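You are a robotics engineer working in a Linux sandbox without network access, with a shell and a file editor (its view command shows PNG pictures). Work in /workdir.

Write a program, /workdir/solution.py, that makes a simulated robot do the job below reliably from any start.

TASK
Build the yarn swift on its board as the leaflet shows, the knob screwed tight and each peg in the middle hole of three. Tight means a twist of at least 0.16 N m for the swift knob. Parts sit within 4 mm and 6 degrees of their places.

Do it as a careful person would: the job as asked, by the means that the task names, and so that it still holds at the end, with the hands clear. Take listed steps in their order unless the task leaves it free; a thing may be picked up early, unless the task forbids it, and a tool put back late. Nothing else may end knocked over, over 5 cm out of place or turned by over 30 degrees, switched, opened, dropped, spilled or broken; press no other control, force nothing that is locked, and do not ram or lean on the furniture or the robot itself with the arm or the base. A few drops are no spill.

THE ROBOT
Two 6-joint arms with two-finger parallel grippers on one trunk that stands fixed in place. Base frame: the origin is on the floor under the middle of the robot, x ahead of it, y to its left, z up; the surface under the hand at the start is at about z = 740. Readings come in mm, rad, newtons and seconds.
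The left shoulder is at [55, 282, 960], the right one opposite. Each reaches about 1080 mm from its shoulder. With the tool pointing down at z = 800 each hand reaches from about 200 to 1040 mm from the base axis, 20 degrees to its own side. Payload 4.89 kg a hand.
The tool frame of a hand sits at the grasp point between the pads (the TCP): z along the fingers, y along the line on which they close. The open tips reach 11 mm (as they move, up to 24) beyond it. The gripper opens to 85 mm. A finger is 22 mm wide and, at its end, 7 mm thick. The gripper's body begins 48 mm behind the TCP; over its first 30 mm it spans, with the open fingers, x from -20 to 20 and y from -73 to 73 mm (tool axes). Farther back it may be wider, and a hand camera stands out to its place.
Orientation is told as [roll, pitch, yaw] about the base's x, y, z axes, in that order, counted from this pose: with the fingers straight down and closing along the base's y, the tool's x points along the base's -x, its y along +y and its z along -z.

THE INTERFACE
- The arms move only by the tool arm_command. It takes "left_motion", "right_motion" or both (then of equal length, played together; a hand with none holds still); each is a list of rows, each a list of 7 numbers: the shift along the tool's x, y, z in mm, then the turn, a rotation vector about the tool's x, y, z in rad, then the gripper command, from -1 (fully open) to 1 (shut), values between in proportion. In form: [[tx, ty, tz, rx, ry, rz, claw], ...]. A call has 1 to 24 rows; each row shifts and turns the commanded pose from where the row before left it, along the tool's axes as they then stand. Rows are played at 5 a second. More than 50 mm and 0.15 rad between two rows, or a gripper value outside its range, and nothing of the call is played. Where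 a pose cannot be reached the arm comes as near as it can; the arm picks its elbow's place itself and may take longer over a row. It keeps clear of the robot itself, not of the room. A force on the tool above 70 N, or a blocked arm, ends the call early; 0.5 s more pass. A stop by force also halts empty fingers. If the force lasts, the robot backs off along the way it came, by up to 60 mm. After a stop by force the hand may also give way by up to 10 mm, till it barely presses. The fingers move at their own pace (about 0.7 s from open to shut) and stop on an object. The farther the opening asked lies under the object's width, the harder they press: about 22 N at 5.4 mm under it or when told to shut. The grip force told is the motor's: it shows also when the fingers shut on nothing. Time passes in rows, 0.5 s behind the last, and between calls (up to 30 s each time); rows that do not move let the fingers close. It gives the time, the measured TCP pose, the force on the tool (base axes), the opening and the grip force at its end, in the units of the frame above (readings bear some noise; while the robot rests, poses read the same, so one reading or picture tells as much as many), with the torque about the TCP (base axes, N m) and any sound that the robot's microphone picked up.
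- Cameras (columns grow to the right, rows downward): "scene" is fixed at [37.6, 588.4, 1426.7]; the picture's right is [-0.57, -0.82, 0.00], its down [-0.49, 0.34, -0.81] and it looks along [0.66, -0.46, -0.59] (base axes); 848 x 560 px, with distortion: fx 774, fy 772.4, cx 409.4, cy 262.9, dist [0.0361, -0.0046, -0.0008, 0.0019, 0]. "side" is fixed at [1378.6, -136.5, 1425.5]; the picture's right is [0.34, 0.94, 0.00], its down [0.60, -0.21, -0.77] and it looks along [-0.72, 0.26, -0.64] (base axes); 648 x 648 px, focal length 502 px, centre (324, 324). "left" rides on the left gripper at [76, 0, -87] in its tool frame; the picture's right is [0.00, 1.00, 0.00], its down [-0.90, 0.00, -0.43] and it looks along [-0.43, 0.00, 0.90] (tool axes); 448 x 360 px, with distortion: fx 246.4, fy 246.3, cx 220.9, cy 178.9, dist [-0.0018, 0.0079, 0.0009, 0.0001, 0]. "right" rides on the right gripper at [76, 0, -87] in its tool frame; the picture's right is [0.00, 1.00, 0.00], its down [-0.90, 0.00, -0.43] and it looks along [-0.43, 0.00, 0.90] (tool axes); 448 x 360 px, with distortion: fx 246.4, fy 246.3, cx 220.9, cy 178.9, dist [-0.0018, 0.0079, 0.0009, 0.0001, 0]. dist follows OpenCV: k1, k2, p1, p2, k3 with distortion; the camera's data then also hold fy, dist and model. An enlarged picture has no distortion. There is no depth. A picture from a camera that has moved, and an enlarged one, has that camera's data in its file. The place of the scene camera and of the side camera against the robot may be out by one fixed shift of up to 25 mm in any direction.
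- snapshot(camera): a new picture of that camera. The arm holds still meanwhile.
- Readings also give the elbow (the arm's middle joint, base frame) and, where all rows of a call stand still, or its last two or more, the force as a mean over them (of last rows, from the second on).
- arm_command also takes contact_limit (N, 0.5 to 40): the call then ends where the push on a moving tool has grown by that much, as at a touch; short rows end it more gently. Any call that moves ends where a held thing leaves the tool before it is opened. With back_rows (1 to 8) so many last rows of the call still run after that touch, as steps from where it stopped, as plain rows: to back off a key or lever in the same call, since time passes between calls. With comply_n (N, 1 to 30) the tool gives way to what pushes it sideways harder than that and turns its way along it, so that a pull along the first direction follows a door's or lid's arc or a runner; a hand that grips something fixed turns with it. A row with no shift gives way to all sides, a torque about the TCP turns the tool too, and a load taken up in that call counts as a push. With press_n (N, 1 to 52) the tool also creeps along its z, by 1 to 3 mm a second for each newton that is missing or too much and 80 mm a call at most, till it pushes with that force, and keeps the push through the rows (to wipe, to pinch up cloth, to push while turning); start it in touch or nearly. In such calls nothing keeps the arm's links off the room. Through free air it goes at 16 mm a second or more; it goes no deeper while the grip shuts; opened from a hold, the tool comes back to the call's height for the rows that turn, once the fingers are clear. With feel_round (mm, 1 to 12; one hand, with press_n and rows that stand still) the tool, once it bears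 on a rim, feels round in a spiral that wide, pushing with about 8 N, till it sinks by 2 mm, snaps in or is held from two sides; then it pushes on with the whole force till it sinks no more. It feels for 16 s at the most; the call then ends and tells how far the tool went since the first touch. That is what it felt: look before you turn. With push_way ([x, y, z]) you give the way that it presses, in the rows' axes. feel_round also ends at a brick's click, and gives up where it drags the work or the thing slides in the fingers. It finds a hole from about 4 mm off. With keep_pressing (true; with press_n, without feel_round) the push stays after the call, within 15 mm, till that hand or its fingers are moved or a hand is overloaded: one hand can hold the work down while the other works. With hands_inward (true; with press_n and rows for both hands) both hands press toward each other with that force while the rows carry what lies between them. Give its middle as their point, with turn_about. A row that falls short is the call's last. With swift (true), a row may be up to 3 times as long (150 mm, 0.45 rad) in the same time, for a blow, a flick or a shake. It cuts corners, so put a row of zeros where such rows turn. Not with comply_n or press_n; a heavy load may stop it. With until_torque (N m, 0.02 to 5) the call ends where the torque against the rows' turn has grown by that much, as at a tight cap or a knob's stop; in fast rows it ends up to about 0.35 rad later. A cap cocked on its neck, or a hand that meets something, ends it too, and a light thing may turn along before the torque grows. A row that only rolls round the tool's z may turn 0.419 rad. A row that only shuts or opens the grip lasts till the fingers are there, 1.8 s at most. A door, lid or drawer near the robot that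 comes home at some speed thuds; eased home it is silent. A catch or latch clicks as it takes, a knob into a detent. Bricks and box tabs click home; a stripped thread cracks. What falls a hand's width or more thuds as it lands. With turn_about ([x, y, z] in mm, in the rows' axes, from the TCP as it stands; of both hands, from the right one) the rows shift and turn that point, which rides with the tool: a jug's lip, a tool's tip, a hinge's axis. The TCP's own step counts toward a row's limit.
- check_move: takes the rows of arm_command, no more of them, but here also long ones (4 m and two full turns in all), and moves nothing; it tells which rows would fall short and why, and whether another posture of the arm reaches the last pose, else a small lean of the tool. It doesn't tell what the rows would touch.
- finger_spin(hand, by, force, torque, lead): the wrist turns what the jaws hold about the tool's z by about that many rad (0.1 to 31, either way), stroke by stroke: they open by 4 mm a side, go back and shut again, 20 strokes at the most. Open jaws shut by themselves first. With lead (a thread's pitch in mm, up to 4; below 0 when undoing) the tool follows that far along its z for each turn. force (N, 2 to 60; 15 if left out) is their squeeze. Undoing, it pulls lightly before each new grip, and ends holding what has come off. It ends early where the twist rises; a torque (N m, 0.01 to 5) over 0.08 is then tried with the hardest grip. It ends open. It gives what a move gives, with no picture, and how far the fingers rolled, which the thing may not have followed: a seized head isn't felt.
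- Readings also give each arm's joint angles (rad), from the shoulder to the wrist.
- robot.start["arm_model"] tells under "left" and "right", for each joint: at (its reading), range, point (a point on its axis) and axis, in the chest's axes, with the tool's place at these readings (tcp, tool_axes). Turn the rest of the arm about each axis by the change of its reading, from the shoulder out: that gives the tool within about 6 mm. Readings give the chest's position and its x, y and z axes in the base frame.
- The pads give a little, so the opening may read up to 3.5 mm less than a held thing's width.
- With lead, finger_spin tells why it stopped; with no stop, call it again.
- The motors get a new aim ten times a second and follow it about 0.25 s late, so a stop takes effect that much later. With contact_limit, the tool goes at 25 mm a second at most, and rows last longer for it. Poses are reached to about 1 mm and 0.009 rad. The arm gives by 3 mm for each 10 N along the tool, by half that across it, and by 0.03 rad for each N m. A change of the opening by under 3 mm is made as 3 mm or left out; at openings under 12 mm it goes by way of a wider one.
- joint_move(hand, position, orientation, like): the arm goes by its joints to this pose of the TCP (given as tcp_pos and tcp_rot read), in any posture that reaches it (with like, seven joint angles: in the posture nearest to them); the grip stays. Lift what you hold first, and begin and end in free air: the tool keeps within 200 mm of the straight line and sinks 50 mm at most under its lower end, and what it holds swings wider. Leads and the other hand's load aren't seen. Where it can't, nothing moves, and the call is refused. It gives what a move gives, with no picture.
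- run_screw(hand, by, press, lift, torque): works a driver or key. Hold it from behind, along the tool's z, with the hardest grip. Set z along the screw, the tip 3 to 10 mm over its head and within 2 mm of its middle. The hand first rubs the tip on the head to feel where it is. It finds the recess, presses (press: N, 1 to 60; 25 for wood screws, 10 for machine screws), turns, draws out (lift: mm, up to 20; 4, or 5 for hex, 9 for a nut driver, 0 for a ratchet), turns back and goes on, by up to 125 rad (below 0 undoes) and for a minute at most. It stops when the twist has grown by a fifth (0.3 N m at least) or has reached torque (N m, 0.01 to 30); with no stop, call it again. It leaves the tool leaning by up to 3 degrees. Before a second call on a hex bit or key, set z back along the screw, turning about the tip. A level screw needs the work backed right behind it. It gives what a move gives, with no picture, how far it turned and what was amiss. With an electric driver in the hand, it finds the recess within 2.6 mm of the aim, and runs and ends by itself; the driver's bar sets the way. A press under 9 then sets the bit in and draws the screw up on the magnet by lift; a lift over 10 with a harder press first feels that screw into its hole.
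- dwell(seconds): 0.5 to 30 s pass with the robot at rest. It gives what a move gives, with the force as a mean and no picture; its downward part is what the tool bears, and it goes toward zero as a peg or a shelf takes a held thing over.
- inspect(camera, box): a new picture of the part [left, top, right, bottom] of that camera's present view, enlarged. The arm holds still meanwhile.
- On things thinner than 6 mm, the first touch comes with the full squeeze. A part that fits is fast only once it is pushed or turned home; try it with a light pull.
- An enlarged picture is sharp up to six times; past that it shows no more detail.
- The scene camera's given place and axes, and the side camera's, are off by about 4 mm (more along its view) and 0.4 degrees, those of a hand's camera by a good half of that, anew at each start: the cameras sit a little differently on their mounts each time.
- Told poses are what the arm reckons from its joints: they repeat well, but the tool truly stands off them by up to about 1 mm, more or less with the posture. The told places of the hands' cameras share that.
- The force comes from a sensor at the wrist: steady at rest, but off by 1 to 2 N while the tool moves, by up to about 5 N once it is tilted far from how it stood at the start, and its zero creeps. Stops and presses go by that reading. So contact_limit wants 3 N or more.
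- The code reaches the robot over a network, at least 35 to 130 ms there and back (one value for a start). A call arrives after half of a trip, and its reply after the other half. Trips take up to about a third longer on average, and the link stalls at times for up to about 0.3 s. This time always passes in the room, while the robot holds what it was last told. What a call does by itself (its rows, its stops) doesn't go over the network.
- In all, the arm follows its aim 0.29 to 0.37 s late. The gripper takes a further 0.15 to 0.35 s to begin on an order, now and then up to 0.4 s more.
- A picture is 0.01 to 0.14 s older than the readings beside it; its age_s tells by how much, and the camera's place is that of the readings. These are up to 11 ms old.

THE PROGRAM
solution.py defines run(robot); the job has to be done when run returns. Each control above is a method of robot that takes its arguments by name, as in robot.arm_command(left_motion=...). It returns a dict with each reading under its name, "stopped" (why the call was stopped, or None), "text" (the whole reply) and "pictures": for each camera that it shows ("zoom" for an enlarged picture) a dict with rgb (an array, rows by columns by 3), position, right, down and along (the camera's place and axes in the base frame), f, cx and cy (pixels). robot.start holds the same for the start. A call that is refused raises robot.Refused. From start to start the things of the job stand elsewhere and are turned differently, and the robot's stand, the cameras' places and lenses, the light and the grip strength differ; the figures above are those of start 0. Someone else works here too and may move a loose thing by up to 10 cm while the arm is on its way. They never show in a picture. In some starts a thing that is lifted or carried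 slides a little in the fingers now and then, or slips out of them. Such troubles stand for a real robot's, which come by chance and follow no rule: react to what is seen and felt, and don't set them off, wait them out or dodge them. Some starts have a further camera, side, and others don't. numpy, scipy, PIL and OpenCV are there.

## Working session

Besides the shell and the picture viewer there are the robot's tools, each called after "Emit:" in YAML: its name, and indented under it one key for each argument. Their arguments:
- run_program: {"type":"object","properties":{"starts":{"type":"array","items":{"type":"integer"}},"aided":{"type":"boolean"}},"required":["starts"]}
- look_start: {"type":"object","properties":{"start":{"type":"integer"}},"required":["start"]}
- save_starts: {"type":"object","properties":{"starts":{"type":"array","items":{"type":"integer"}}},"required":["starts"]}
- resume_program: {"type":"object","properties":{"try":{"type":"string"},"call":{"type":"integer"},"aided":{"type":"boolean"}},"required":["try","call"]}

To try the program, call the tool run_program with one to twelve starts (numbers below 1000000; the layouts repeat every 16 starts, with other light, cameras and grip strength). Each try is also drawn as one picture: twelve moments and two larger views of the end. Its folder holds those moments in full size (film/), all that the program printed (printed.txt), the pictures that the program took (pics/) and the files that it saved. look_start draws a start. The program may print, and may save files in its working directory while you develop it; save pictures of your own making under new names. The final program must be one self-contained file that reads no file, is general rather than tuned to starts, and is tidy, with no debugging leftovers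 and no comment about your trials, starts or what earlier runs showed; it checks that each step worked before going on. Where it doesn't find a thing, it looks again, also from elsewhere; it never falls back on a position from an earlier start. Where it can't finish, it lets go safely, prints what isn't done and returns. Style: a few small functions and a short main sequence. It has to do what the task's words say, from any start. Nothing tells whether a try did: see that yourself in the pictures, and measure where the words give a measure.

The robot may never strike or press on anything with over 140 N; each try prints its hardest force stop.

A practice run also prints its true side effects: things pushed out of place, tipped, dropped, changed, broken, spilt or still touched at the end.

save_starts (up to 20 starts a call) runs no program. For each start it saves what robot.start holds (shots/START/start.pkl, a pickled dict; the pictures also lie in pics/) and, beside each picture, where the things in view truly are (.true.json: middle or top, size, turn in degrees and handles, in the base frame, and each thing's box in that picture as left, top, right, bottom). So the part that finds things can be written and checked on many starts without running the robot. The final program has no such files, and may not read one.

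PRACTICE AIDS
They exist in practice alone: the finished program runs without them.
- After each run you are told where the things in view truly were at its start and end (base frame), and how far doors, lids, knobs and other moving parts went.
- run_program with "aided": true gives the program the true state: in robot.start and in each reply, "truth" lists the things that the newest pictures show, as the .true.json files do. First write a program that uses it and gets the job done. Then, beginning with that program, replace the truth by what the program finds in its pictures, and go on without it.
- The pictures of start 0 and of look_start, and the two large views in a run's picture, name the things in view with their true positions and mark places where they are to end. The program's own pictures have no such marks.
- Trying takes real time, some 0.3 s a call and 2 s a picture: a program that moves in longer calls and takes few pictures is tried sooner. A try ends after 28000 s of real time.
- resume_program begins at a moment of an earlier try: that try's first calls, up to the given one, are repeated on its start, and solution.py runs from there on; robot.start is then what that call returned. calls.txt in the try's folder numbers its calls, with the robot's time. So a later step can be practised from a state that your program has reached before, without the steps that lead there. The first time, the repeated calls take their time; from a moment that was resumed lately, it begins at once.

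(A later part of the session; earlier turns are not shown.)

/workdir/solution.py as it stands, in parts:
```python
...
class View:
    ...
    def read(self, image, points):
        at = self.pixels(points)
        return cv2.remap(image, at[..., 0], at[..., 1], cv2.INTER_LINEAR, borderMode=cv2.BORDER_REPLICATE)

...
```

```bash
cd /workdir && cat src/f_find.py src/g_steps.py
```

```text
# ---------------------------------------------------------------- finding things

SURE, LIKELY, POSSIBLE = 0.87, 0.7, 0.42
LOOSELY = dict(reach=10, slack=(8, 8, 25, 15, 15, 15))


def grid(xs, ys, step):
    return np.mgrid[slice(*xs, step), slice(*ys, step), 0:1].reshape(3, -1).T


def nudged(pose, *steps):
    """The pose itself, and then the same shifted by each step to all four sides."""
    return [pose] + [shift(*step * way) @ pose for step in steps for way in (X, Y, -X, -Y)]


def levelled(pose, height):
    return shift(*pose[:2, 3], height) @ turn(Z, heading_of(pose))


def calibrate(bench):
    """Measure where each camera sits on its hand; elsewhere, if the pads don't show from here."""
    for _ in VIEWPOINTS:
        if all(hand.mount is not hand.told_mount or hand.calibrate() for hand in bench.hands):
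            return
        bench.next_viewpoint()
    raise Trouble('a camera does not show its pads')


def find_board(bench):
    """Find the base among the board's fixtures, from afar and then from close by."""
    shape, hand = BASE + FIXTURES, bench.next_viewpoint()
    view = hand.look()
    results = search(shape, [turn(Z, yaw) for yaw in range(-30, 31, 5)],
                     carry(WORK_AREA, grid((-300, 300), (-350, 350), 4)), view)
    guesses = [pose for _, pose in sorted(results, key=lambda result: -result[0])[:6]]
    board, score = best_fit(shape, guesses, view, reach=12, slack=(15, 15, 10, 0.3, 0.3, 5))
    if score < 0.6:
        raise Trouble('the board is not seen')
    bench.board = bench.swift = levelled(board, board[2, 3])
    hand = bench.hands[int(board[1, 3] < 0)]
    bench.travel(hand, bench.board @ shift(-30, 0, 135) @ turn(Y, 180))
    base, score = fit(shape, bench.board, hand.look(), reach=8, slack=(6, 6, 6, 0.3, 0.3, 0.3))
    if score < 0.6:
        raise Trouble('the base is not between its stops')
    bench.board = bench.swift = levelled(base, base[2, 3])


def sight_swift(bench, view, spread):
    """Bring the swift's pose up to date; its cross may have spun by spread either way."""
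    level = levelled(bench.swift, bench.board[2, 3])
    guesses = [level @ turn(Z, yaw) for yaw in sorted(range(-spread, spread + 1, 3), key=abs)]
    pose, score = best_fit(bench.built, guesses, view, enough=0.8, reach=4, slack=(1, 1, 0.7, 0.7, 0.7, 3))
    if score < 0.55:
        raise Trouble('the swift does not look as it should')
    bench.swift = pose


def sight(bench, hand, kind, pose, rolls=()):
    """Where a part that should be at pose truly is, seen from close by."""
    view = hand.look(carry(pose, kind.points), bench.screens())
    guesses = nudged(pose, 6) + [pose @ turn(X, roll) for roll in rolls]
    pose, score = best_fit(kind.solids, guesses, view, enough=0.8, reach=5, slack=(5, 5, 1, 2, 2, 3))
    if score < 0.45:
        raise Trouble(f'the {kind.name} is not where it should be')
    return pose


def look_alikes(pose, eye):
    """Poses of an arm that put its two ends in the same places of the picture as this one."""
    near, far = carry(pose, [-ARM_END, ARM_END]) - eye
    ends = [(near, far * ratio) for ratio in (1, 0.95, 1.05, 0.9, 1.11, 0.85, 1.18)]
    return [frame((swing(pose[:3, 0], b - a) @ pose)[:3, :3], eye + (a + b) * ARM_END[0] / np.linalg.norm(b - a))
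            for a, b in ends]


def notch_shows(kind, pose, view):
    """How much an arm looks unlike plain wood where this pose has its notch open to the camera."""
    up, total = 1 if kind.solids is PALE_ARM else -1, 0
    for y, z, normal in [*((y, 9, Z) for y in (-10, -8.5, 8.5, 10)), (14, 5, Y), (-14, 5, -Y)]:
        line = carry(pose, [(x, y, z * up) for x in range(-24, 25, 2)])
        facing = pose[:3, :3] @ (normal * (1, 1, up)) @ unit(view.eye - line[12])
        if facing > 0 and view.shows(line).all():
            colours = np.log(view.read(view.rgb, line[None])[0] + 6)
            odd = [abs(colours[5:20] - beside.mean(0)).mean(1).max() for beside in (colours[:4], colours[-4:])]
            total += facing * (min(*odd, 0.55) - 0.25)
    return total


def fit_round(kind, hints, view):
    """The pose and score of a round part near the hints; it may lie on something else."""
    flat = best_fit(kind.solids, hints, view, enough=0.97, reach=7, slack=(8, 8, 1, 5, 5, 5))
    if flat[1] > 0.95:
        return flat
    free = best_fit(kind.solids, [flat[0], *hints], view, enough=0.95, axes=view.camera[:3, :3], **LOOSELY)
    return free if free[1] > flat[1] + 0.05 else flat


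def fit_arm(kind, hints, view):
    """The pose, to the nearest face, and score of an arm near the hints; it may have rolled over or lean."""
    def evidence(result):
        return (result[1] - 0.5) * outline(kind.solids, result[0], view.eye, view.shows)[3].sum()

    rolled = [shift(z=5 * (roll % 180 > 0)) @ hint @ turn(X, roll) for hint in hints[:4] for roll in (0, 90, 270)]
    best = max((fit(kind.solids, guess, view, reach=7, slack=(8, 8, 1, 1, 1, 5)) for guess in rolled), key=evidence)
    wood = view.read(view.rgb, carry(best[0], np.linspace(-ARM_END, ARM_END, 30)[None]))
    if kind.solids[0].tint != max('pale', 'dark', key=lambda tint: likeness(wood, tint).mean()):
        return best[0], 0.0
    for stage in range(3):
        pose, score = best
        if score > 0.92 and abs(pose[2, 2]) > 0.9 or not shows_enough(kind, pose, view):
            break
        guesses = [pose @ shift(x) for x in (-40, -20, 20, 40)] if stage == 1 else look_alikes(pose, view.eye)
        free = max((fit(kind.solids, guess @ turn(X, roll), view, axes=view.camera[:3, :3], **LOOSELY)
                    for guess in guesses for roll in (0, 90, 180, 270)), key=evidence)
        best = free if evidence(free) > 1.1 * evidence(best) else best
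    pose, score = best
    pose = max(pose, pose @ turn(X, 180), key=lambda pose: notch_shows(kind, pose, view) + 0.05 * pose[2, 2])
    return pose @ turn(X, 45 - (np.degrees(np.arctan2(pose[2, 1], pose[2, 2])) + 45) % 90), score


def shows_enough(kind, pose, view):
    seen, whole = (len(outline(kind.solids, pose, view.eye, shows)[0]) for shows in (view.shows, None))
    return seen > whole / 2 and (kind.round or view.shows(carry(pose, [ARM_END, -ARM_END]) + 9 * Z).all())


def examine(bench, hand, kind, hints):
    """A part's pose from an enlarged picture, and a score for how far that can be trusted."""
    view = hand.look(np.vstack([carry(pose, kind.points) for pose in hints]), bench.screens())
    pose, score = (fit_round if kind.round else fit_arm)(kind, hints, view)
    clearance = carry(pose, kind.points)[:, 2].min() - bench.board[2, 3] + BOARD_THICKNESS
    if any(angle(pose[:3, 3] - view.eye, (bench.swift @ seat)[:3, 3] - view.eye) < 1.5 for seat in kind.filled):
        return pose, 0.0
    return pose, score * (1 if -6 < clearance < 85 and shows_enough(kind, pose, view) else LIKELY)


def distinct(sightings, least):
    """The poses of the sightings that score this much, the best first and no part twice."""
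    poses = []
    for pose, score in sorted(sightings, key=lambda sighting: -sighting[1]):
        if score > least and all(distance(pose, other) > 12 for other in poses):
            poses.append(pose)
    return poses


def spot(bench, hand, view, kind, sightings):
    """Add to the sightings the parts of this kind that the view seems to show."""
    relief = Relief([(SLAB + BASE[:1] + LEAFLET_ROOM[1:], bench.board)], bench.board[2, 3] - BOARD_THICKNESS, 0)
    ground = relief.under(carry(bench.board, grid((-340, 340), (-500, 500), 3)))
    rests = kind.rests(24) if kind.round else [rest for rest in kind.rests(3) if rest[2, 2] > 0.5]
    results = search(kind.solids, rests, ground[ground[:, 2] < bench.board[2, 3] + 50], view)
    hints = [pose for pose in kind.loose if view.shows(pose[None, :3, 3]).all()]
    hints += [pose for score, pose in sorted(results, key=lambda result: -result[0]) if score > 0.15]
    if kind is bench.empty_seats()[0]:
        hints.insert(0, bench.swift @ kind.seats[0])
    tried = distinct(sightings, SURE)
    for hint in hints:
        sure = len(distinct(sightings, SURE))
        if sure >= len(kind.seats) or len(tried) > sure + 3:
            break
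        if all(distance(hint, pose) > 2 * kind.width for pose in tried):
            tried.append(hint)
            near = [pose for pose in hints if distance(hint, pose) < 2 * kind.width]
            sightings.append(examine(bench, hand, kind, near[:18]))


def survey(bench):
    """Look from one place after another, and closer where in doubt, till every loose part has been seen."""
    sightings, doubts, visited = {kind: [] for kind in bench.empty_seats()}, [], []

    def missing():
        return [kind for kind in sightings if len(distinct(sightings[kind], SURE)) < len(kind.seats)]

    for _ in range(2 * len(VIEWPOINTS)):
        visited += doubts[:1]
        hand = bench.visit(doubts[0]) if doubts else bench.next_viewpoint()
        view = hand.look(None, bench.screens())
        if not bench.kinds[1].seats and not doubts:
            sight_swift(bench, view, 90)
            view.screens[1:] = bench.screens()
        for kind in missing():
            spot(bench, hand, view, kind, sightings[kind])
        if not missing():
            break
        doubts = [pose for kind in missing() for pose in distinct(sightings[kind], POSSIBLE)[:len(kind.seats)]
                  if all(distance(pose, other) > 30 for other in visited + distinct(sightings[kind], SURE))]
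    for kind in sightings:
        kind.loose = distinct(sightings[kind], LIKELY)[:len(kind.seats)]

# ---------------------------------------------------------------- handling parts

PRESS = 8
SNUG, TIGHT = 0.1, 0.22
LAST_BIT = 32


def swivel(pose, centre, degrees):
    """Poses that take the tool round an upright axis."""
    return [shift(*centre) @ turn(Z, part) @ shift(*-centre) @ pose
            for part in np.linspace(0, degrees, int(abs(degrees) / 8.2) + 2)[1:]]


def squeeze(hand, kind):
    hand.jaws(0)
    if not min(kind.widths) - 3 < hand.width < kind.width + 6:
        hand.jaws(kind.opening)
        raise Trouble(f'the jaws missed the {kind.name}')


def release(hand, opening):
    hand.jaws(opening)
    hand.load = None
    hand.glide(hand.pose @ shift(z=-STAND_OFF))


def reach(bench, hand, kind, stance, grip):
    """Look at a part from just behind the grip, and bring the open jaws round it. Gives its pose."""
    hand.jaws(kind.opening)
    bench.travel(hand, stance @ grip @ shift(z=-STAND_OFF))
    seen = sight(bench, hand, kind, stance, () if kind.round else (20, -20, 40, -40))
    stance = moved_onto(seen, stance, 2 if kind.round else 0)
    hand.glide(stance @ grip @ shift(z=-STAND_OFF + 15))
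    if hand.play([stance @ grip], stride=5, contact_limit=6):
        if distance(hand.pose, stance @ grip) > 3:
            raise Trouble(f'the fingers met something on their way to the {kind.name}')
        hand.move(shift(z=1.5) @ hand.pose)
    return stance


def take(bench, kind, plan):
    """Grip a part, and lift it unless it comes from the other hand."""
    hand, giver = plan.hand, bench.other(plan.hand)
    bench.tried_grips.append(plan.start @ plan.grip)
    stance = reach(bench, hand, kind, plan.start, plan.grip)
    squeeze(hand, kind)
    kind.loose = [pose for pose in kind.loose if distance(pose, plan.start) > 1]
    hand.load, hand.held = kind, inverse(plan.grip)
    hand.held[[0, 2], 3] = (inverse(hand.pose) @ stance)[[0, 2], 3]
    if giver.load:
        release(giver, kind.opening)
    else:
        hand.lift(kind.entry + HOVER)
    if abs(hand.width - kind.widths[0 if abs(plan.grip[1, 1]) > 0.5 else 1]) > 2.5:
        raise Trouble(f'the {kind.name} is not held squarely')


def sight_load(hand, view):
    """Bring the held part's pose in the fingers up to date."""
    held, kind = hand.pose @ hand.held, hand.load
    guesses = [shift(z=-slide) @ hand.pose @ turn(Y, pitch) @ hand.held
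               for slide in (0, 5, 10) for pitch in (0, 6, -6, 14, -14)]
    held, score = best_fit(kind.solids, guesses, view, enough=0.75, reach=3, slack=(2, 0.3, 2, 0.5, 2, 0.5),
                           axes=hand.pose[:3, :3])
    if score < 0.5:
        raise Trouble(f'the {kind.name} is not seen in the fingers')
    hand.held = inverse(hand.pose) @ held


def aim(bench, hand):
    """Look at the held part and the swift. Gives the tool pose that puts the one in its seat on the other."""
    kind = hand.load
    seat = (bench.swift @ kind.seats[0])[:3, 3]
    around = carry(bench.swift, np.vstack([solid.points for solid in bench.built]))
    around = around[np.linalg.norm(around - seat, axis=1) < 90]
    view = hand.look(np.vstack([around, carry(hand.pose @ hand.held, kind.points)]), bench.screens())
    sight_load(hand, view)
    view.screens[1:] = bench.screens()
    sight_swift(bench, view, 12)
    seat = levelled(bench.swift @ kind.seats[0], (bench.swift @ kind.seats[0])[2, 3])
    return kind.nearest_stance(seat, hand.pose @ hand.held) @ inverse(hand.held)


def line_up(bench, hand):
    """Bring the held part to just over its seat. Gives the tool's height with the part in the seat."""
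    kind = hand.load
    for share in (1, 0.6, 0.6, 0.6):
        seated = aim(bench, hand)
        over, foot = shift(z=kind.entry + 3) @ seated, carry(hand.held, kind.points[:, 2].min() * Z)
        gap = carry(over, foot) - carry(hand.pose, foot)
        if np.degrees(np.linalg.norm(spin_of(inverse(hand.pose) @ over))) > 0.8:
            hand.move(over, stride=8)
        elif np.linalg.norm(gap * (1, 1, 0.2)) > 0.5:
            hand.move(shift(*share * gap) @ hand.pose, stride=8)
        else:
            break
    return seated[2, 3]


def insert(bench, hand):
    """Lower the held part into its seat, stirring it lightly where it catches, and see that it went in."""
    height = line_up(bench, hand)
    for radius in (0, 0.7, 1.2, 1.8):
        if radius:
            circle = [carry(turn(Z, way), (radius, 0, -0.5)) for way in range(0, 361, 45)]
            hand.move(*(shift(*step) @ hand.pose for step in [*circle, (0, 0, -0.5)]))
        hand.play([shift(z=height + 0.3 - hand.pose[2, 3]) @ hand.pose], stride=2, contact_limit=5)
        if hand.pose[2, 3] < height + 2.5:
            break
    if distance(hand.pose, aim(bench, hand)) > 3.5:
        raise Trouble(f'the {hand.load.name} did not go in')


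def put(bench, hand, goal):
    """Take the held part to its seat, put it in and let go."""
    kind = hand.load
    hover = shift(z=kind.entry + HOVER) @ goal @ inverse(hand.held)
    bench.travel(hand, hover)
    for tries_left in (3, 2, 1, 0):
        try:
            insert(bench, hand)
            break
        except Trouble:
            if not tries_left or not hand.holding():
                raise
            hand.lift(hover[2, 3] - hand.pose[2, 3])
    release(hand, kind.opening)
    kind.loose.append(sight(bench, hand, kind, bench.swift @ kind.seats[0]))


def set_down(bench, hand, goal):
    """Lower the held part to a free place till it touches, and let go."""
    kind = hand.load
    bench.travel(hand, shift(z=HOVER) @ goal @ inverse(hand.held))
    hand.play([shift(z=-HOVER - 1) @ hand.pose], stride=2, contact_limit=4)
    release(hand, kind.opening)
    kind.loose.append(goal)


def put_aside(bench, hand):
    kind = hand.load
    places = np.vstack([kind.stances(place) for place in free_places(bench, kind)])
    set_down(bench, hand, places[effort(hand, places @ inverse(hand.held), kind).argmin()])


def turn_over(bench, kind, plan):
    """Pass the held arm from hand to hand till it is held from its top, and set it down."""
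    while meeting := choose_meeting(bench, kind, plan.hand, plan.grip):
        bench.travel(plan.hand, meeting.goal @ plan.grip)
        take(bench, kind, meeting)
        plan = meeting
    put_aside(bench, plan.hand)


def drag(bench, kind, pose):
    """Press the shut fingertips lightly on a part that can't be gripped, and slide it into the open."""
    step = choose_slide(bench, kind, pose)
    hand, tool = choose_touch(bench, kind, pose, step)
    hand.jaws(0)
    bench.travel(hand, shift(z=HOVER) @ tool)
    if hand.play([shift(z=-HOVER) @ tool], stride=2, contact_limit=4):
        hand.play([shift(*step) @ hand.pose], stride=3, press_n=5, push_way=(-hand.pose[2, :3]).tolist())
    hand.lift(2 * HOVER)
    hand.jaws(kind.opening)


def best_stroke(bench, kind, pose):
    """The hand, grip and first stance from which the knob can be turned farthest, and how far that is."""
    stances = np.array([pose @ turn(Z, -spin) for spin in range(0, 720, 6)])
    relief, strokes = bench.relief(), []
    for hand, grip in itertools.product(bench.hands, kind.grips[kind.depths == 13]):
        if angle(grip[:3, 2], -Z) < 30:
            costs = effort(hand, stances @ grip, kind)
            free = [cost < np.inf and relief.headroom(hand.body(tool, kind.opening)) > 2
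                    for tool, cost in zip(stances @ grip, costs)]
            runs = [list(run) for clear, run in itertools.groupby(range(len(free)), free.__getitem__) if clear]
            strokes += [(len(run) - 10 * costs[run].mean(), hand, grip, stances[run[0]], 6 * len(run) - 6)
                        for run in runs if len(run) > 10]
    if not strokes:
        raise Trouble('no hand can turn the knob')
    return max(strokes, key=lambda stroke: stroke[0])[1:]


def wind(hand, centre, span):
    """Turn the gripped knob by span at most: briskly while it runs free, then bit by bit. Tells if it is tight."""
    slack = hand.twist
    hand.move(*swivel(hand.pose, centre, -4))
    if hand.twist - slack < SNUG:
        if hand.play(swivel(hand.pose, centre, LAST_BIT - span), until_torque=SNUG):
            hand.move(shift(z=-PRESS) @ hand.pose, stride=3)
        elif hand.twist - slack < SNUG:
            return False
    for _ in range(4, LAST_BIT, 4):
        before = hand.twist
        hand.move(*swivel(hand.pose, centre, -4))
        if min(before, hand.twist) - slack > TIGHT:
            return True
    return False


def tighten(bench, kind):
    """Screw the knob down till it is tight, pressing the base to the board so that it can't turn along."""
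    hand, grip, stance, span = best_stroke(bench, kind, bench.swift @ KNOB_HOME)
    rise = kind.loose[0][2, 3] - stance[2, 3]
    knob = reach(bench, hand, kind, shift(z=rise) @ stance, shift(z=-rise) @ grip)
    start = hand.pose
    for _ in range(3600 // (span - LAST_BIT)):
        squeeze(hand, kind)
        hand.move(shift(z=-PRESS) @ hand.pose, stride=3)
        tight = wind(hand, knob[:3, 3], span)
        hand.move(shift(z=PRESS - 1) @ hand.pose, stride=3)
        if tight:
            release(hand, kind.opening)
            return sight(bench, hand, kind, bench.swift @ KNOB_HOME)
        hand.jaws(kind.opening)
        hand.glide(start)
    raise Trouble('the knob does not get tight')


def is_seated(bench, kind, pose):
    seat = bench.swift @ kind.seats[0]
    x, y, z = pose[:3, 3] - seat[:3, 3]
    sunk = seat[2, 3] - (bench.swift @ KNOB_HOME)[2, 3] if kind.solids is KNOB else 0
    return np.hypot(x, y) < 5 and -4 - sunk < z < 4 and angle(pose[:3, 2], Z) < 8


def install(bench, kind):
    """Get one part of this kind into the next empty seat, by way of the board if it lies awkwardly."""
    for _ in range(5):
        if not kind.loose:
            raise Trouble(f'no {kind.name} is seen')
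        for pose in kind.loose:
            if is_seated(bench, kind, pose):
                return bench.build_in(kind, tighten(bench, kind) if kind.solids is KNOB else pose)
        plan = choose(bench, kind)
        if not plan:
            drag(bench, kind, kind.loose[0])
        else:
            take(bench, kind, plan)
            if plan.goal is None:
                turn_over(bench, kind, plan)
            elif not is_seated(bench, kind, plan.goal):
                set_down(bench, plan.hand, plan.goal)
            else:
                put(bench, plan.hand, plan.goal)
                continue
        survey(bench)
    raise Trouble(f'the {kind.name} is not in its place')


def square_up(bench):
    """Turn the finished cross back square to the board, if it has spun."""
    cross = Kind('cross', bench.built, [], 0, [28], [(80, 0, 41), (-80, 0, 41)])
    for _ in range(8):
        hand = bench.next_viewpoint()
        sight_swift(bench, hand.look(carry(bench.swift, cross.points), bench.screens()), 90)
        skew = (heading_of(bench.swift) - heading_of(bench.board) + 90) % 180 - 90
        if abs(skew) < 1.3:
            return
        ways = holds(bench, cross, bench.swift, itertools.product(bench.hands, range(len(cross.grips))))
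        if not ways:
            break
        (hand, number), (_, stance) = min(ways.items(), key=lambda way: way[1][0] + cross.weakness[way[0][1]])
        stance = reach(bench, hand, cross, stance, cross.grips[number])
        squeeze(hand, cross)
        hand.move(*swivel(hand.pose, stance[:3, 3], -np.clip(skew, -20, 20)), stride=3)
        bench.swift = bench.swift @ turn(Z, -np.clip(skew, -20, 20))
        release(hand, cross.opening)
    raise Trouble('the cross is not square to the board')


# ---------------------------------------------------------------- the job

def free_hands(bench):
    """Draw empty hands back, and set down what a hand still holds."""
    for hand in bench.hands:
        if not hand.holding() and distance(hand.pose, hand.home) > 30:
            release(hand, hand.opening or hand.width + 16)
    for hand in bench.hands:
        if hand.load:
            hand.lift(hand.load.entry + HOVER)
            put_aside(bench, hand)


def park(bench):
    free_hands(bench)
    for hand in bench.hands:
        bench.travel(hand, hand.home)


def persist(bench, step, *args):
    """Do a step; after a mishap free the hands, look round afresh and try again."""
    for attempt in range(8):
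        try:
            if attempt:
                free_hands(bench)
                if args:
                    survey(bench)
            return step(bench, *args)
        except (Trouble, bench.hands[0].robot.Refused) as trouble:
            print(f'Mishap: {trouble}.')
    raise Trouble('too many mishaps')


def run(robot):
    bench = Bench(robot)
    try:
        for step in (calibrate, find_board, survey):
            persist(bench, step)
        for kind in bench.empty_seats():
            persist(bench, install, kind)
        persist(bench, square_up)
        print('The yarn swift is built.')
    except Trouble:
        print('Not done:', ', '.join(kind.name for kind in bench.empty_seats()) or 'squaring the cross')
    with contextlib.suppress(Trouble):
        persist(bench, park)
```

```bash
cd /workdir && cat mk.sh chaos.sh dev/wrap.py summ.py && ./mk.sh final && wc -l solution.py && python -c "import ast;ast.parse(open('solution.py').read())"
```

```text
#!/bin/bash
cd /workdir; { for f in src/[a-y]_*.py; do cat $f; echo; done; } | python -c "
import sys,re; s=sys.stdin.read(); s=re.sub(r'\n{4,}','\n\n\n',s); s=re.sub(r'\n+(# -{20})',r'\n\n\n\1',s); sys.stdout.write(s.rstrip()+'\n')" > final.py
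if [ "$1" = final ]; then cp final.py solution.py; else cat final.py dev/wrap.py $2 > solution.py; fi
python -m py_compile solution.py && wc -l final.py
#!/bin/bash
cd /workdir; sed "s#= DROPS#= $1#" dev/chaos.py > /tmp/chaos.py; ./mk.sh x "/tmp/chaos.py $2"

# ======== development wrapper ========
import time as _time, traceback as _tb, pickle as _pk, sys as _sys
np.set_printoptions(precision=2, suppress=True, linewidth=200)
_L = open('log.txt', 'w', buffering=1); _S = dict(n=0, clock=0, truth=[], fits=[], depth=0)
def _log(*a): print('%6.1f' % _S['clock'], *a, file=_L)
def _ps(T): return '%s tilt %.1f hd %.1f' % (np.round(T[:3, 3], 1), angle(T[:3, 2], Z), heading_of(T))
def _name(solids):
    for k, v in dict(washer=WASHER, pale=PALE_ARM, dark=DARK_ARM, knob=KNOB, peg=PEG, pads=PADS).items():
        if v is solids: return k
    return 'base'
class _Robot:
    def __init__(s, r): s.r = r; s.start = r.start; s.Refused = r.Refused
    def __getattr__(s, name):
        def call(**kw):
            _S['calls'] = _S.get('calls', 0) + 1
            r = getattr(s.r, name)(**kw)
            _S['clock'] = r.get('clock', _S['clock'])
            if 'truth' in r and r['truth']: _S['truth'] = r['truth']
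            if name == 'inspect': _S['n'] += 1; _S.setdefault('truths', {})[_S['n']] = _S['truth']
            if name == 'arm_command':
                h = [k for k in kw if k.endswith('motion')][0]; rows = kw[h]; h = h[:-7]
                _log('   cmd', h[0], len(rows), {k: v for k, v in kw.items() if 'motion' not in k} or '', r[h + '_tcp_pos'], 'w', r[h + '_gripper_width'], 'f', r[h + '_wrist_force'], 'mz', r[h + '_moment'][2], 'q4 %.2f q7 %.2f' % (r[h + '_joint angles'][3], r[h + '_joint angles'][6]), 'STOP ' + r['stopped'][:90] if r['stopped'] else '',
                     [l[:150] for l in r['text'].split('\n') if l.strip() and not l.startswith(('left_', 'right_', 'clock', 'chest', 'stopped')) and 'joints allow' not in l] or '')
            return r
        return call
_fit, _best = fit, best_fit
def _note(solids, guess, view, res, how):
    pose, score = res; nm = _name(solids)
    if pose is None: return
    tr = [t for t in _S['truth'] if nm in t['name'] and 'centre' in t]; err = ''
    if tr:
        c = pose[:3, 3] + (31.5 * Z if nm == 'base' else 0)
        t = min(tr, key=lambda t: np.linalg.norm(np.array(t['centre']) - c)); err = 'err %s true tilt %s yaw %s' % (np.round(c - t['centre'], 1), t.get('tilt'), t.get('yaw'))
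        if nm == 'base': err += ' pale %s' % [(t['yaw'], t['tilt']) for t in _S['truth'] if 'pale' in t['name']]
    _log('  fit#%d %s %.2f' % (_S['n'], nm, score), _ps(pose), 'moved', np.round(pose[:3, 3] - guess[:3, 3], 1), err)
    _S['fits'].append(dict(n=_S['n'], name=nm, pose=pose, guess=guess, score=score, how=how, camera=view.camera, f=view.focal, c=view.centre, caller=_sys._getframe(2).f_code.co_name,
        solids=[(s.corners, s.tint, s.hollow) for s in solids] if nm == 'base' else None, truth=tr,
        screens=[('self' if so is solids else [(s.corners, s.tint, s.hollow) for s in so], p) for so, p in view.screens]))
    _S.setdefault('pics', {})[_S['n']] = view.raw
_vi = View.__init__
def _vinit(s, picture, *a):
    _vi(s, picture, *a); s.raw = picture['rgb']
    if _sys._getframe(2).f_code.co_name == 'survey':
        b = _sys._getframe(2).f_locals['bench']
        _S.setdefault('surveys', []).append(dict(n=_S['n'], clock=_S['clock'], rgb=s.raw, f=s.focal, c=s.centre, camera=s.camera, board=b.board, swift=b.swift, left=len(b.empty_seats()), truth=_S['truth'], grip=s.screens[0][1], width=_sys._getframe(2).f_locals['hand'].width))
View.__init__ = _vinit
def fit(solids, pose, view, **how):
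    res = _fit(solids, pose, view, **how)
    if not _S['depth']: _note(solids, pose, view, res, how)
    return res
def best_fit(solids, guesses, view, **how):
    _S['depth'] += 1
    try: res = _best(solids, guesses, view, **how)
    finally: _S['depth'] -= 1
    if len(guesses) and not _S['depth']: _note(solids, guesses[0], view, res, how)
    return res
_examine = examine
def examine(bench, hand, kind, hints):
    _S['depth'] += 1; look = hand.look; views = []
    hand.look = lambda *a: views.append(look(*a)) or views[0]
    try: res = _examine(bench, hand, kind, hints)
    finally: _S['depth'] -= 1; del hand.look
    _note(kind.solids, hints[0], views[0], res, {}); _S['fits'][-1]['caller'] = 'examine'
    return res
def _trace(name):
    f = globals()[name]
    def g(*a, **k):
        _log('>', name, *[x.name for x in a if hasattr(x, 'name')])
        try: r = f(*a, **k)
        except Trouble as e: _log('!', name, e); raise
        if name == 'choose_slide': _log('  slide', r)
        if name == 'choose' and r: _log('  plan', r.hand.name, 'cost %.1f' % r.cost, 'inlean %.0f' % np.degrees(np.arctan2(-r.grip[0, 2], -r.grip[2, 2])), 'grip', np.round(r.grip[:3, 3], 1), 'from', _ps(r.start), 'to', _ps(r.goal) if r.goal is not None else None)
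        if name == 'wind': _log('  twist %.2f' % a[0].twist)
        if name == 'best_stroke': _log('  stroke', r[0].name, 'lean %.0f' % angle(r[1][:3, 2], -Z), r[3])
        return r
    globals()[name] = g
for _n in 'calibrate find_board survey choose take put insert set_down best_stroke wind drag choose_slide tighten install square_up free_hands release line_up'.split(): _trace(_n)
def _save(bench):
    _pk.dump(dict(board=bench.board, swift=bench.swift, kinds=[(len(k.seats), k.loose) for k in bench.kinds], start=_S['start'], open=[h.opening for h in bench.hands],
                  mounts=[h.mount for h in bench.hands]), open('bench_%d.pkl' % _S['calls'], 'wb'))
    _log('SAVED', _S['calls'], [len(k.seats) for k in bench.kinds])
def _load(robot, path):
    import glob
    near = [(abs(float(l.split()[0]) - robot.start['clock']), f[:-7] + 'bench_%s.pkl' % l.split()[2]) for f in glob.glob('/workdir/runs/%s*/log.txt' % path) for l in open(f) if ' SAVED ' in l]
    off, path = min(near); print('from', path, 'off %.1f' % off)
    d = _pk.load(open(path, 'rb')); now = robot.start; robot.start = _S['start'] = d['start']; bench = Bench(robot); bench.board = bench.swift = d['board']
    _S['calls'] = int(path.split('_')[-1][:-4])
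    for k, (n, loose) in zip(bench.kinds, d['kinds']):
        while len(k.seats) > n: bench.build_in(k, bench.swift @ k.seats[0])
        k.loose = loose
    bench.swift = d['swift']; r = robot.dwell(seconds=0.5)
    for h, m, o in zip(bench.hands, d['mounts'], d['open']): h.mount, h.opening = m, o; h.note(r)
    return bench
_install = install
def install(bench, kind):
    _save(bench); return _install(bench, kind)
_run = run
def run(robot):
    t = _time.time(); _S['start'] = {k: v for k, v in robot.start.items() if k != 'pictures'}
    if robot.start['clock'] < 1: _S['start']['pictures'] = {k: robot.start['pictures'][k] for k in ('left', 'right')}
    try: _run(_Robot(robot))
    except Exception: _log(_tb.format_exc()); print(_tb.format_exc()[-700:])
    print('clock %.0f real %.0f pics %d' % (_S['clock'], _time.time() - t, _S['n']))
    _pk.dump((_S['fits'], _S.get('pics', {})), open('fits.pkl', 'wb')); _pk.dump(_S.get('surveys'), open('surveys.pkl', 'wb'))
#!/usr/bin/env python
"""compact summary of try folders: summ.py 011 [-v]"""
import sys,glob,re,collections,os
for d in sorted(glob.glob('/workdir/runs/%s*'%sys.argv[1]),key=lambda d:int(d.split('start')[1])):
    if not os.path.exists(d+'/log.txt'): print(d,'no log'); continue
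    L=open(d+'/log.txt').read().split('\n'); n=int(d.split('start')[1])
    step=''; sc=collections.defaultdict(list); tw=[]; out=[]; fmax=0; plans=[]; last=None; stirs=0
    for i,l in enumerate(L):
        m=re.match(r'\s*([\d.]+) (.*)',l)
        if not m:
            if l.strip(): out.append('   '+l[:160])
            continue
        t,r=m.groups()
        if r.startswith('> '): step=r[2:]
        elif r.startswith('! '):
            msg=r.split(' ',2)[2]
            if last!=(t,msg): out.append('   %s %s'%(t,r))
            last=(t,msg)
        elif 'fit#' in r:
            w=r.split()
            if not step.startswith(('survey','calib')): sc[w[1]].append(float(w[2]))
        elif r.strip().startswith('twist'): tw.append(r.split()[1])
        elif r.strip().startswith('plan'):
            w=r.split(); plans.append('%s%s'%(w[1][0],w[5]))
        elif r.strip().startswith('stroke'): plans.append('['+' '.join(r.split()[1:])+']')
        elif r.strip().startswith('cmd'):
            f=re.search(r' f \[([^\]]*)\]',r); F=sum(float(x)**2 for x in f.group(1).split(','))**.5
            if not step.startswith(('wind','best_stroke')): fmax=max(fmax,F)
            if 'STOP' in r and 'until_torque' not in r: out.append('   %s stop in %s z%s F%.1f'%(t,step,re.search(r'([\d.]+)\] w',r).group(1),F))
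            x=re.search(r"\[['\"](.*)\]$",r)
            if x: out.append('   %s %s: %s'%(t,step,x.group(1)[:110]))
    print('%s L%d t=%s Fmax %.0f | %s | tw %s | min'%(os.path.basename(d),n%16,t,fmax,' '.join(plans),' '.join(tw[-2:])+'(%d)'%len(tw)),' '.join('%s %.2f'%(k[:4],min(v)) for k,v in sc.items()))
    k=int(sys.argv[2]) if len(sys.argv)>2 else 8
    for o in out[:k]: print(o)
    if len(out)>k: print('   ... %d more'%(len(out)-k))
1308 final.py
1308 solution.py
```

Emit:
run_program:
  starts: [208,209,210,211,212,213,214,215,216,217,218,219]
  aided: false

```text
start 208: the program ran to its end; ended at 592 s after 302 calls; force stops 0; side effects: none; picture: runs/024_start208/film.png
truly, at the start (base frame, mm): bearing washer middle [720.0, 219.0, 757.0], turned -146.0 degrees; pale swift arm middle [635.0, 10.0, 761.0], turned -90.0 degrees; dark swift arm middle [549.0, 54.0, 761.0], turned -94.0 degrees; swift peg middle [685.0, 280.0, 797.0], turned -90.0 degrees; swift peg middle [755.0, 280.0, 797.0], turned -90.0 degrees; swift peg middle [685.0, -260.0, 797.0], turned -90.0 degrees; swift peg middle [755.0, -260.0, 797.0], turned -90.0 degrees; swift knob middle [944.0, -202.0, 755.0], turned 121.0 degrees; swift base middle [755.0, 10.0, 783.0], turned -90.0 degrees; swift board middle [705.0, 10.0, 755.0], turned -90.0 degrees; yellow tea towel middle [913.0, -492.0, 748.0], its own corners [[761.0, -447.0, 741.0], [763.0, -578.0, 741.0], [808.0, -537.0, 745.0], [974.0, -384.0, 741.0]], 35% lying open
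truly, at the end (base frame, mm): bearing washer middle [755.0, 9.0, 779.0], turned -94.0 degrees; pale swift arm middle [755.0, 9.0, 793.0], turned -90.0 degrees; dark swift arm middle [755.0, 9.0, 793.0], turned 0.0 degrees; swift peg middle [905.0, 9.0, 829.0], turned -98.0 degrees; swift peg middle [755.0, 159.0, 829.0], turned -94.0 degrees; swift peg middle [605.0, 8.0, 829.0], turned -77.0 degrees; swift peg middle [755.0, -141.0, 829.0], turned -79.0 degrees; swift knob middle [755.0, 9.0, 819.0], turned 177.0 degrees
The yarn swift is built.

start 209: the program ran to its end; ended at 637 s after 332 calls; force stops 0; side effects: none; picture: runs/024_start209/film.png
truly, at the start (base frame, mm): bearing washer middle [856.0, 93.0, 757.0], turned -56.0 degrees; pale swift arm middle [685.0, -40.0, 761.0], turned -90.0 degrees; dark swift arm middle [585.0, -60.0, 760.0], turned 95.0 degrees; swift peg middle [735.0, 230.0, 797.0], turned -90.0 degrees; swift peg middle [805.0, 230.0, 797.0], turned -90.0 degrees; swift peg middle [735.0, -310.0, 797.0], turned -90.0 degrees; swift peg middle [805.0, -310.0, 797.0], turned -90.0 degrees; swift knob middle [894.0, -345.0, 768.0], turned -118.0 degrees; swift board middle [755.0, -40.0, 755.0], turned -90.0 degrees; swift base middle [805.0, -40.0, 783.0], turned -90.0 degrees
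truly, at the end (base frame, mm): bearing washer middle [805.0, -39.0, 779.0], turned -73.0 degrees; pale swift arm middle [806.0, -39.0, 793.0], turned -89.0 degrees; dark swift arm middle [806.0, -39.0, 793.0], turned 1.0 degrees; swift peg middle [804.0, 111.0, 829.0], turned -99.0 degrees; swift peg middle [655.0, -41.0, 829.0], turned -110.0 degrees; swift peg middle [955.0, -38.0, 829.0], turned -78.0 degrees; swift peg middle [807.0, -190.0, 829.0], turned -87.0 degrees; swift knob middle [806.0, -39.0, 819.0], turned -98.0 degrees
Mishap: the dark arm is not held squarely.
Mishap: the knob is not where it should be.
The yarn swift is built.

start 210: the program ran to its end; ended at 909 s after 495 calls; force stops 0; side effects: none; picture: runs/024_start210/film.png
truly, at the start (base frame, mm): bearing washer middle [921.0, 215.0, 757.0], turned 41.0 degrees; pale swift arm middle [785.0, 60.0, 761.0], turned -90.0 degrees; dark swift arm middle [725.0, 60.0, 761.0], turned -90.0 degrees; swift peg middle [835.0, 330.0, 797.0], turned -90.0 degrees; swift peg middle [905.0, 330.0, 797.0], turned -90.0 degrees; swift peg middle [835.0, -210.0, 797.0], turned -90.0 degrees; swift peg middle [905.0, -210.0, 797.0], turned -90.0 degrees; swift knob middle [1086.0, -133.0, 756.0], turned 102.0 degrees
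truly, at the end (base frame, mm): bearing washer middle [906.0, 62.0, 779.0], turned 17.0 degrees; pale swift arm middle [906.0, 62.0, 793.0], turned -89.0 degrees; dark swift arm middle [906.0, 62.0, 793.0], turned 0.0 degrees; swift peg middle [1056.0, 62.0, 829.0], turned -113.0 degrees; swift peg middle [904.0, 212.0, 829.0], turned -110.0 degrees; swift peg middle [908.0, -88.0, 829.0], turned -112.0 degrees; swift peg middle [756.0, 63.0, 829.0], turned -84.0 degrees; swift knob middle [906.0, 62.0, 819.0], turned -165.0 degrees
Mishap: the right hand was stopped on its way.
The yarn swift is built.

start 211: the program ran to its end; ended at 524 s after 281 calls; force stops 0; side effects: none; picture: runs/024_start211/film.png
truly, at the start (base frame, mm): bearing washer middle [735.0, 324.0, 757.0], turned -76.0 degrees; pale swift arm middle [635.0, 110.0, 761.0], turned -90.0 degrees; dark swift arm middle [575.0, 110.0, 761.0], turned -90.0 degrees; swift peg middle [685.0, 380.0, 797.0], turned -90.0 degrees; swift peg middle [755.0, 380.0, 797.0], turned -90.0 degrees; swift peg middle [685.0, -160.0, 797.0], turned -90.0 degrees; swift peg middle [755.0, -160.0, 797.0], turned -90.0 degrees; swift knob middle [830.0, -69.0, 768.0], turned 38.0 degrees; swift board middle [705.0, 110.0, 755.0], turned -90.0 degrees; swift base middle [755.0, 110.0, 783.0], turned -90.0 degrees
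truly, at the end (base frame, mm): bearing washer middle [757.0, 111.0, 779.0], turned -19.0 degrees; pale swift arm middle [757.0, 111.0, 793.0], turned -90.0 degrees; dark swift arm middle [757.0, 111.0, 793.0], turned 1.0 degrees; swift peg middle [907.0, 112.0, 829.0], turned -100.0 degrees; swift peg middle [756.0, 261.0, 829.0], turned -102.0 degrees; swift peg middle [758.0, -39.0, 829.0], turned -77.0 degrees; swift peg middle [607.0, 109.0, 829.0], turned -63.0 degrees; swift knob middle [757.0, 111.0, 819.0], turned 55.0 degrees
The yarn swift is built.

start 212: the program ran to its end; ended at 520 s after 275 calls; force stops 0; side effects: none; picture: runs/024_start212/film.png
truly, at the start (base frame, mm): bearing washer middle [909.0, 325.0, 757.0], turned -80.0 degrees; pale swift arm middle [735.0, 110.0, 761.0], turned -90.0 degrees; dark swift arm middle [675.0, 110.0, 761.0], turned -90.0 degrees; swift peg middle [785.0, 380.0, 797.0], turned -90.0 degrees; swift peg middle [855.0, 380.0, 797.0], turned -90.0 degrees; swift peg middle [785.0, -160.0, 797.0], turned -90.0 degrees; swift peg middle [855.0, -160.0, 797.0], turned -90.0 degrees; swift knob middle [920.0, -40.0, 768.0], turned -90.0 degrees; swift board middle [805.0, 110.0, 755.0], turned -90.0 degrees
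truly, at the end (base frame, mm): bearing washer middle [856.0, 109.0, 779.0], turned -102.0 degrees; pale swift arm middle [856.0, 109.0, 793.0], turned -91.0 degrees; dark swift arm middle [856.0, 109.0, 793.0], turned -1.0 degrees; swift peg middle [1006.0, 106.0, 829.0], turned -112.0 degrees; swift peg middle [859.0, 259.0, 829.0], turned -98.0 degrees; swift peg middle [854.0, -41.0, 829.0], turned -82.0 degrees; swift peg middle [706.0, 111.0, 829.0], turned -72.0 degrees; swift knob middle [856.0, 109.0, 819.0], turned -64.0 degrees
The yarn swift is built.

start 213: the program ran to its end; ended at 606 s after 319 calls; force stops 0; side effects: none; picture: runs/024_start213/film.png
truly, at the start (base frame, mm): bearing washer middle [796.0, 209.0, 757.0], turned 100.0 degrees; pale swift arm middle [735.0, 10.0, 761.0], turned -90.0 degrees; dark swift arm middle [675.0, 10.0, 761.0], turned -90.0 degrees; swift peg middle [785.0, 280.0, 797.0], turned -90.0 degrees; swift peg middle [855.0, 280.0, 797.0], turned -90.0 degrees; swift peg middle [785.0, -260.0, 797.0], turned -90.0 degrees; swift peg middle [855.0, -260.0, 797.0], turned -90.0 degrees; swift knob middle [957.0, -269.0, 768.0], turned 87.0 degrees; orange t-shirt middle [781.0, 628.0, 772.0], its own corners (two of the hem, then the upper outer ends) [[786.0, 549.0, 741.0], [777.0, 621.0, 741.0], [879.0, 677.0, 741.0], [704.0, 573.0, 741.0]], the middle of its top edge [803.0, 712.0, 745.0], 20% lying open; swift board middle [805.0, 10.0, 755.0], turned -90.0 degrees
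truly, at the end (base frame, mm): bearing washer middle [857.0, 12.0, 779.0], turned 30.0 degrees; pale swift arm middle [856.0, 12.0, 793.0], turned -91.0 degrees; dark swift arm middle [856.0, 12.0, 793.0], turned 180.0 degrees; swift peg middle [1006.0, 10.0, 829.0], turned -99.0 degrees; swift peg middle [858.0, 162.0, 829.0], turned -96.0 degrees; swift peg middle [855.0, -138.0, 829.0], turned -85.0 degrees; swift peg middle [707.0, 13.0, 829.0], turned -73.0 degrees; swift knob middle [857.0, 11.0, 819.0], turned 114.0 degrees
Mishap: the left hand was stopped on its way.
Mishap: the knob is not where it should be.
The yarn swift is built.

start 214: the program ran to its end; ended at 549 s after 266 calls; force stops 0; side effects: none; picture: runs/024_start214/film.png
truly, at the start (base frame, mm): bearing washer middle [864.0, 110.0, 757.0], turned 103.0 degrees; pale swift arm middle [735.0, -90.0, 761.0], turned -90.0 degrees; dark swift arm middle [646.0, -115.0, 761.0], turned 95.0 degrees; swift peg middle [785.0, 180.0, 797.0], turned -90.0 degrees; swift peg middle [855.0, 180.0, 797.0], turned -90.0 degrees; swift peg middle [785.0, -360.0, 797.0], turned -90.0 degrees; swift peg middle [855.0, -360.0, 797.0], turned -90.0 degrees; swift knob middle [948.0, -308.0, 768.0], turned 29.0 degrees
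truly, at the end (base frame, mm): bearing washer middle [856.0, -91.0, 779.0], turned 32.0 degrees; pale swift arm middle [856.0, -91.0, 793.0], turned -90.0 degrees; dark swift arm middle [856.0, -91.0, 793.0], turned 0.0 degrees; swift peg middle [856.0, 59.0, 829.0], turned -104.0 degrees; swift peg middle [706.0, -92.0, 829.0], turned -110.0 degrees; swift peg middle [1006.0, -91.0, 829.0], turned -75.0 degrees; swift peg middle [857.0, -241.0, 829.0], turned -87.0 degrees; swift knob middle [856.0, -91.0, 819.0], turned 53.0 degrees
The yarn swift is built.

start 215: the program ran to its end; ended at 544 s after 267 calls; force stops 0; side effects: none; picture: runs/024_start215/film.png
truly, at the start (base frame, mm): bearing washer middle [870.0, 151.0, 757.0], turned -169.0 degrees; pale swift arm middle [735.0, -40.0, 761.0], turned -90.0 degrees; dark swift arm middle [675.0, -40.0, 761.0], turned -90.0 degrees; swift peg middle [785.0, 230.0, 797.0], turned -90.0 degrees; swift peg middle [855.0, 230.0, 797.0], turned -90.0 degrees; swift peg middle [785.0, -310.0, 797.0], turned -90.0 degrees; swift peg middle [855.0, -310.0, 797.0], turned -90.0 degrees; swift knob middle [947.0, -254.0, 768.0], turned -154.0 degrees; orange t-shirt middle [781.0, 578.0, 772.0], its own corners (two of the hem, then the upper outer ends) [[786.0, 499.0, 741.0], [777.0, 571.0, 741.0], [879.0, 627.0, 741.0], [704.0, 523.0, 741.0]], the middle of its top edge [803.0, 662.0, 745.0], 20% lying open
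truly, at the end (base frame, mm): bearing washer middle [856.0, -39.0, 779.0], turned -175.0 degrees; pale swift arm middle [857.0, -39.0, 793.0], turned -90.0 degrees; dark swift arm middle [856.0, -39.0, 793.0], turned -180.0 degrees; swift peg middle [856.0, 111.0, 829.0], turned -95.0 degrees; swift peg middle [707.0, -40.0, 829.0], turned -122.0 degrees; swift peg middle [1006.0, -39.0, 829.0], turned -79.0 degrees; swift peg middle [857.0, -189.0, 829.0], turned -83.0 degrees; swift knob middle [857.0, -39.0, 819.0], turned -120.0 degrees
The yarn swift is built.

start 216: the program ran to its end; ended at 614 s after 304 calls; force stops 0; side effects: none; picture: runs/024_start216/film.png
truly, at the start (base frame, mm): bearing washer middle [797.0, 279.0, 757.0], turned -121.0 degrees; pale swift arm middle [735.0, 110.0, 761.0], turned -90.0 degrees; dark swift arm middle [675.0, 110.0, 761.0], turned -90.0 degrees; swift peg middle [785.0, 380.0, 797.0], turned -90.0 degrees; swift peg middle [855.0, 380.0, 797.0], turned -90.0 degrees; swift peg middle [785.0, -160.0, 797.0], turned -90.0 degrees; swift peg middle [855.0, -160.0, 797.0], turned -90.0 degrees; swift knob middle [995.0, -65.0, 756.0], turned 117.0 degrees; orange t-shirt middle [781.0, 728.0, 772.0], its own corners (two of the hem, then the upper outer ends) [[786.0, 649.0, 741.0], [777.0, 721.0, 741.0], [879.0, 777.0, 741.0], [704.0, 673.0, 741.0]], the middle of its top edge [803.0, 812.0, 745.0], 20% lying open
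truly, at the end (base frame, mm): bearing washer middle [857.0, 109.0, 779.0], turned -162.0 degrees; pale swift arm middle [857.0, 108.0, 793.0], turned -91.0 degrees; dark swift arm middle [856.0, 108.0, 793.0], turned -1.0 degrees; swift peg middle [1006.0, 105.0, 829.0], turned -108.0 degrees; swift peg middle [859.0, 258.0, 829.0], turned -93.0 degrees; swift peg middle [706.0, 111.0, 829.0], turned -125.0 degrees; swift peg middle [854.0, -42.0, 829.0], turned -87.0 degrees; swift knob middle [857.0, 108.0, 819.0], turned 123.0 degrees
Mishap: the left hand was stopped on its way.
The yarn swift is built.

start 217: the program ran to its end; ended at 616 s after 316 calls; force stops 0; side effects: none; picture: runs/024_start217/film.png
truly, at the start (base frame, mm): bearing washer middle [757.0, 262.0, 757.0], turned 140.0 degrees; pale swift arm middle [685.0, 110.0, 761.0], turned -90.0 degrees; dark swift arm middle [625.0, 110.0, 761.0], turned -90.0 degrees; swift peg middle [735.0, 380.0, 797.0], turned -90.0 degrees; swift peg middle [805.0, 380.0, 797.0], turned -90.0 degrees; swift peg middle [735.0, -160.0, 797.0], turned -90.0 degrees; swift peg middle [805.0, -160.0, 797.0], turned -90.0 degrees; swift knob middle [890.0, -74.0, 768.0], turned 61.0 degrees; swift board middle [755.0, 110.0, 755.0], turned -90.0 degrees; swift base middle [805.0, 110.0, 783.0], turned -90.0 degrees
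truly, at the end (base frame, mm): bearing washer middle [805.0, 109.0, 779.0], turned 157.0 degrees; pale swift arm middle [805.0, 109.0, 793.0], turned -90.0 degrees; dark swift arm middle [805.0, 109.0, 793.0], turned 0.0 degrees; swift peg middle [955.0, 108.0, 829.0], turned -119.0 degrees; swift peg middle [804.0, 259.0, 829.0], turned -102.0 degrees; swift peg middle [655.0, 109.0, 829.0], turned -85.0 degrees; swift peg middle [804.0, -41.0, 829.0], turned -82.0 degrees; swift knob middle [805.0, 108.0, 819.0], turned 82.0 degrees
Mishap: the jaws missed the washer.
The yarn swift is built.

start 218: the program ran to its end; ended at 545 s after 272 calls; force stops 0; side effects: none; picture: runs/024_start218/film.png
truly, at the start (base frame, mm): bearing washer middle [761.0, 53.0, 757.0], turned 121.0 degrees; pale swift arm middle [685.0, -90.0, 761.0], turned -90.0 degrees; dark swift arm middle [625.0, -90.0, 761.0], turned -90.0 degrees; swift peg middle [735.0, 180.0, 797.0], turned -90.0 degrees; swift peg middle [805.0, 180.0, 797.0], turned -90.0 degrees; swift peg middle [735.0, -360.0, 797.0], turned -90.0 degrees; swift peg middle [805.0, -360.0, 797.0], turned -90.0 degrees; swift knob middle [873.0, -311.0, 768.0], turned -168.0 degrees; swift board middle [755.0, -90.0, 755.0], turned -90.0 degrees; orange t-shirt middle [731.0, 528.0, 772.0], its own corners (two of the hem, then the upper outer ends) [[735.0, 449.0, 741.0], [727.0, 521.0, 741.0], [829.0, 577.0, 741.0], [654.0, 473.0, 741.0]], the middle of its top edge [753.0, 612.0, 745.0], 20% lying open; swift base middle [805.0, -90.0, 783.0], turned -90.0 degrees
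truly, at the end (base frame, mm): bearing washer middle [804.0, -91.0, 779.0], turned 104.0 degrees; pale swift arm middle [805.0, -91.0, 793.0], turned -90.0 degrees; dark swift arm middle [804.0, -91.0, 793.0], turned 180.0 degrees; swift peg middle [805.0, 59.0, 829.0], turned -99.0 degrees; swift peg middle [654.0, -90.0, 829.0], turned -112.0 degrees; swift peg middle [954.0, -92.0, 829.0], turned -68.0 degrees; swift peg middle [804.0, -241.0, 829.0], turned -73.0 degrees; swift knob middle [804.0, -91.0, 819.0], turned -143.0 degrees; orange t-shirt middle [731.0, 528.0, 772.0], its own corners (two of the hem, then the upper outer ends) [[735.0, 449.0, 741.0], [727.0, 521.0, 741.0], [829.0, 577.0, 741.0], [654.0, 473.0, 741.0]], the middle of its top edge [753.0, 612.0, 745.0], 20% lying open
The yarn swift is built.

start 219: the program ran to its end; ended at 593 s after 309 calls; force stops 0; side effects: none; picture: runs/024_start219/film.png
truly, at the start (base frame, mm): bearing washer middle [703.0, 240.0, 757.0], turned 111.0 degrees; pale swift arm middle [635.0, 110.0, 761.0], turned -90.0 degrees; dark swift arm middle [575.0, 110.0, 761.0], turned -90.0 degrees; swift peg middle [685.0, 380.0, 797.0], turned -90.0 degrees; swift peg middle [755.0, 380.0, 797.0], turned -90.0 degrees; swift peg middle [685.0, -160.0, 797.0], turned -90.0 degrees; swift peg middle [755.0, -160.0, 797.0], turned -90.0 degrees; swift knob middle [960.0, -25.0, 756.0], turned -159.0 degrees; swift board middle [705.0, 110.0, 755.0], turned -90.0 degrees; swift base middle [755.0, 110.0, 783.0], turned -90.0 degrees; yellow tea towel middle [913.0, -392.0, 748.0], its own corners [[761.0, -347.0, 741.0], [763.0, -478.0, 741.0], [808.0, -437.0, 745.0], [974.0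, -284.0, 741.0]], 35% lying open
truly, at the end (base frame, mm): bearing washer middle [756.0, 111.0, 779.0], turned 101.0 degrees; pale swift arm middle [756.0, 111.0, 793.0], turned -90.0 degrees; dark swift arm middle [757.0, 111.0, 793.0], turned 0.0 degrees; swift peg middle [907.0, 111.0, 829.0], turned -107.0 degrees; swift peg middle [756.0, 262.0, 829.0], turned -100.0 degrees; swift peg middle [757.0, -39.0, 829.0], turned -84.0 degrees; swift peg middle [607.0, 112.0, 829.0], turned -71.0 degrees; swift knob middle [756.0, 111.0, 819.0], turned 97.0 degrees
The yarn swift is built.
```

```bash
cd /workdir && ls runs/024_start216 runs/024_start216/film | head -40; for s in 209 210 213 216 217; do echo == $s; grep -n -i -E "stop|left the|leav" runs/024_start$s/calls.txt | grep -v -i "torque" | cut -c1-260 | head -8; done; head -5 runs/024_start216/calls.txt | cut -c1-300
```

```text
runs/024_start216:
calls.txt
film
film.png
pics
printed.txt
solution.py

runs/024_start216/film:
00_0s.png
01_26s.png
02_63s.png
03_87s.png
04_114s.png
05_145s.png
06_192s.png
07_242s.png
08_310s.png
09_391s.png
10_515s.png
11_614s.png
== 209
== 210
== 213
== 216
== 217
1 0.3 s inspect
2 0.5 s inspect
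3 4.3 s arm_command
4 7.9 s arm_command
5 9.0 s arm_command
```

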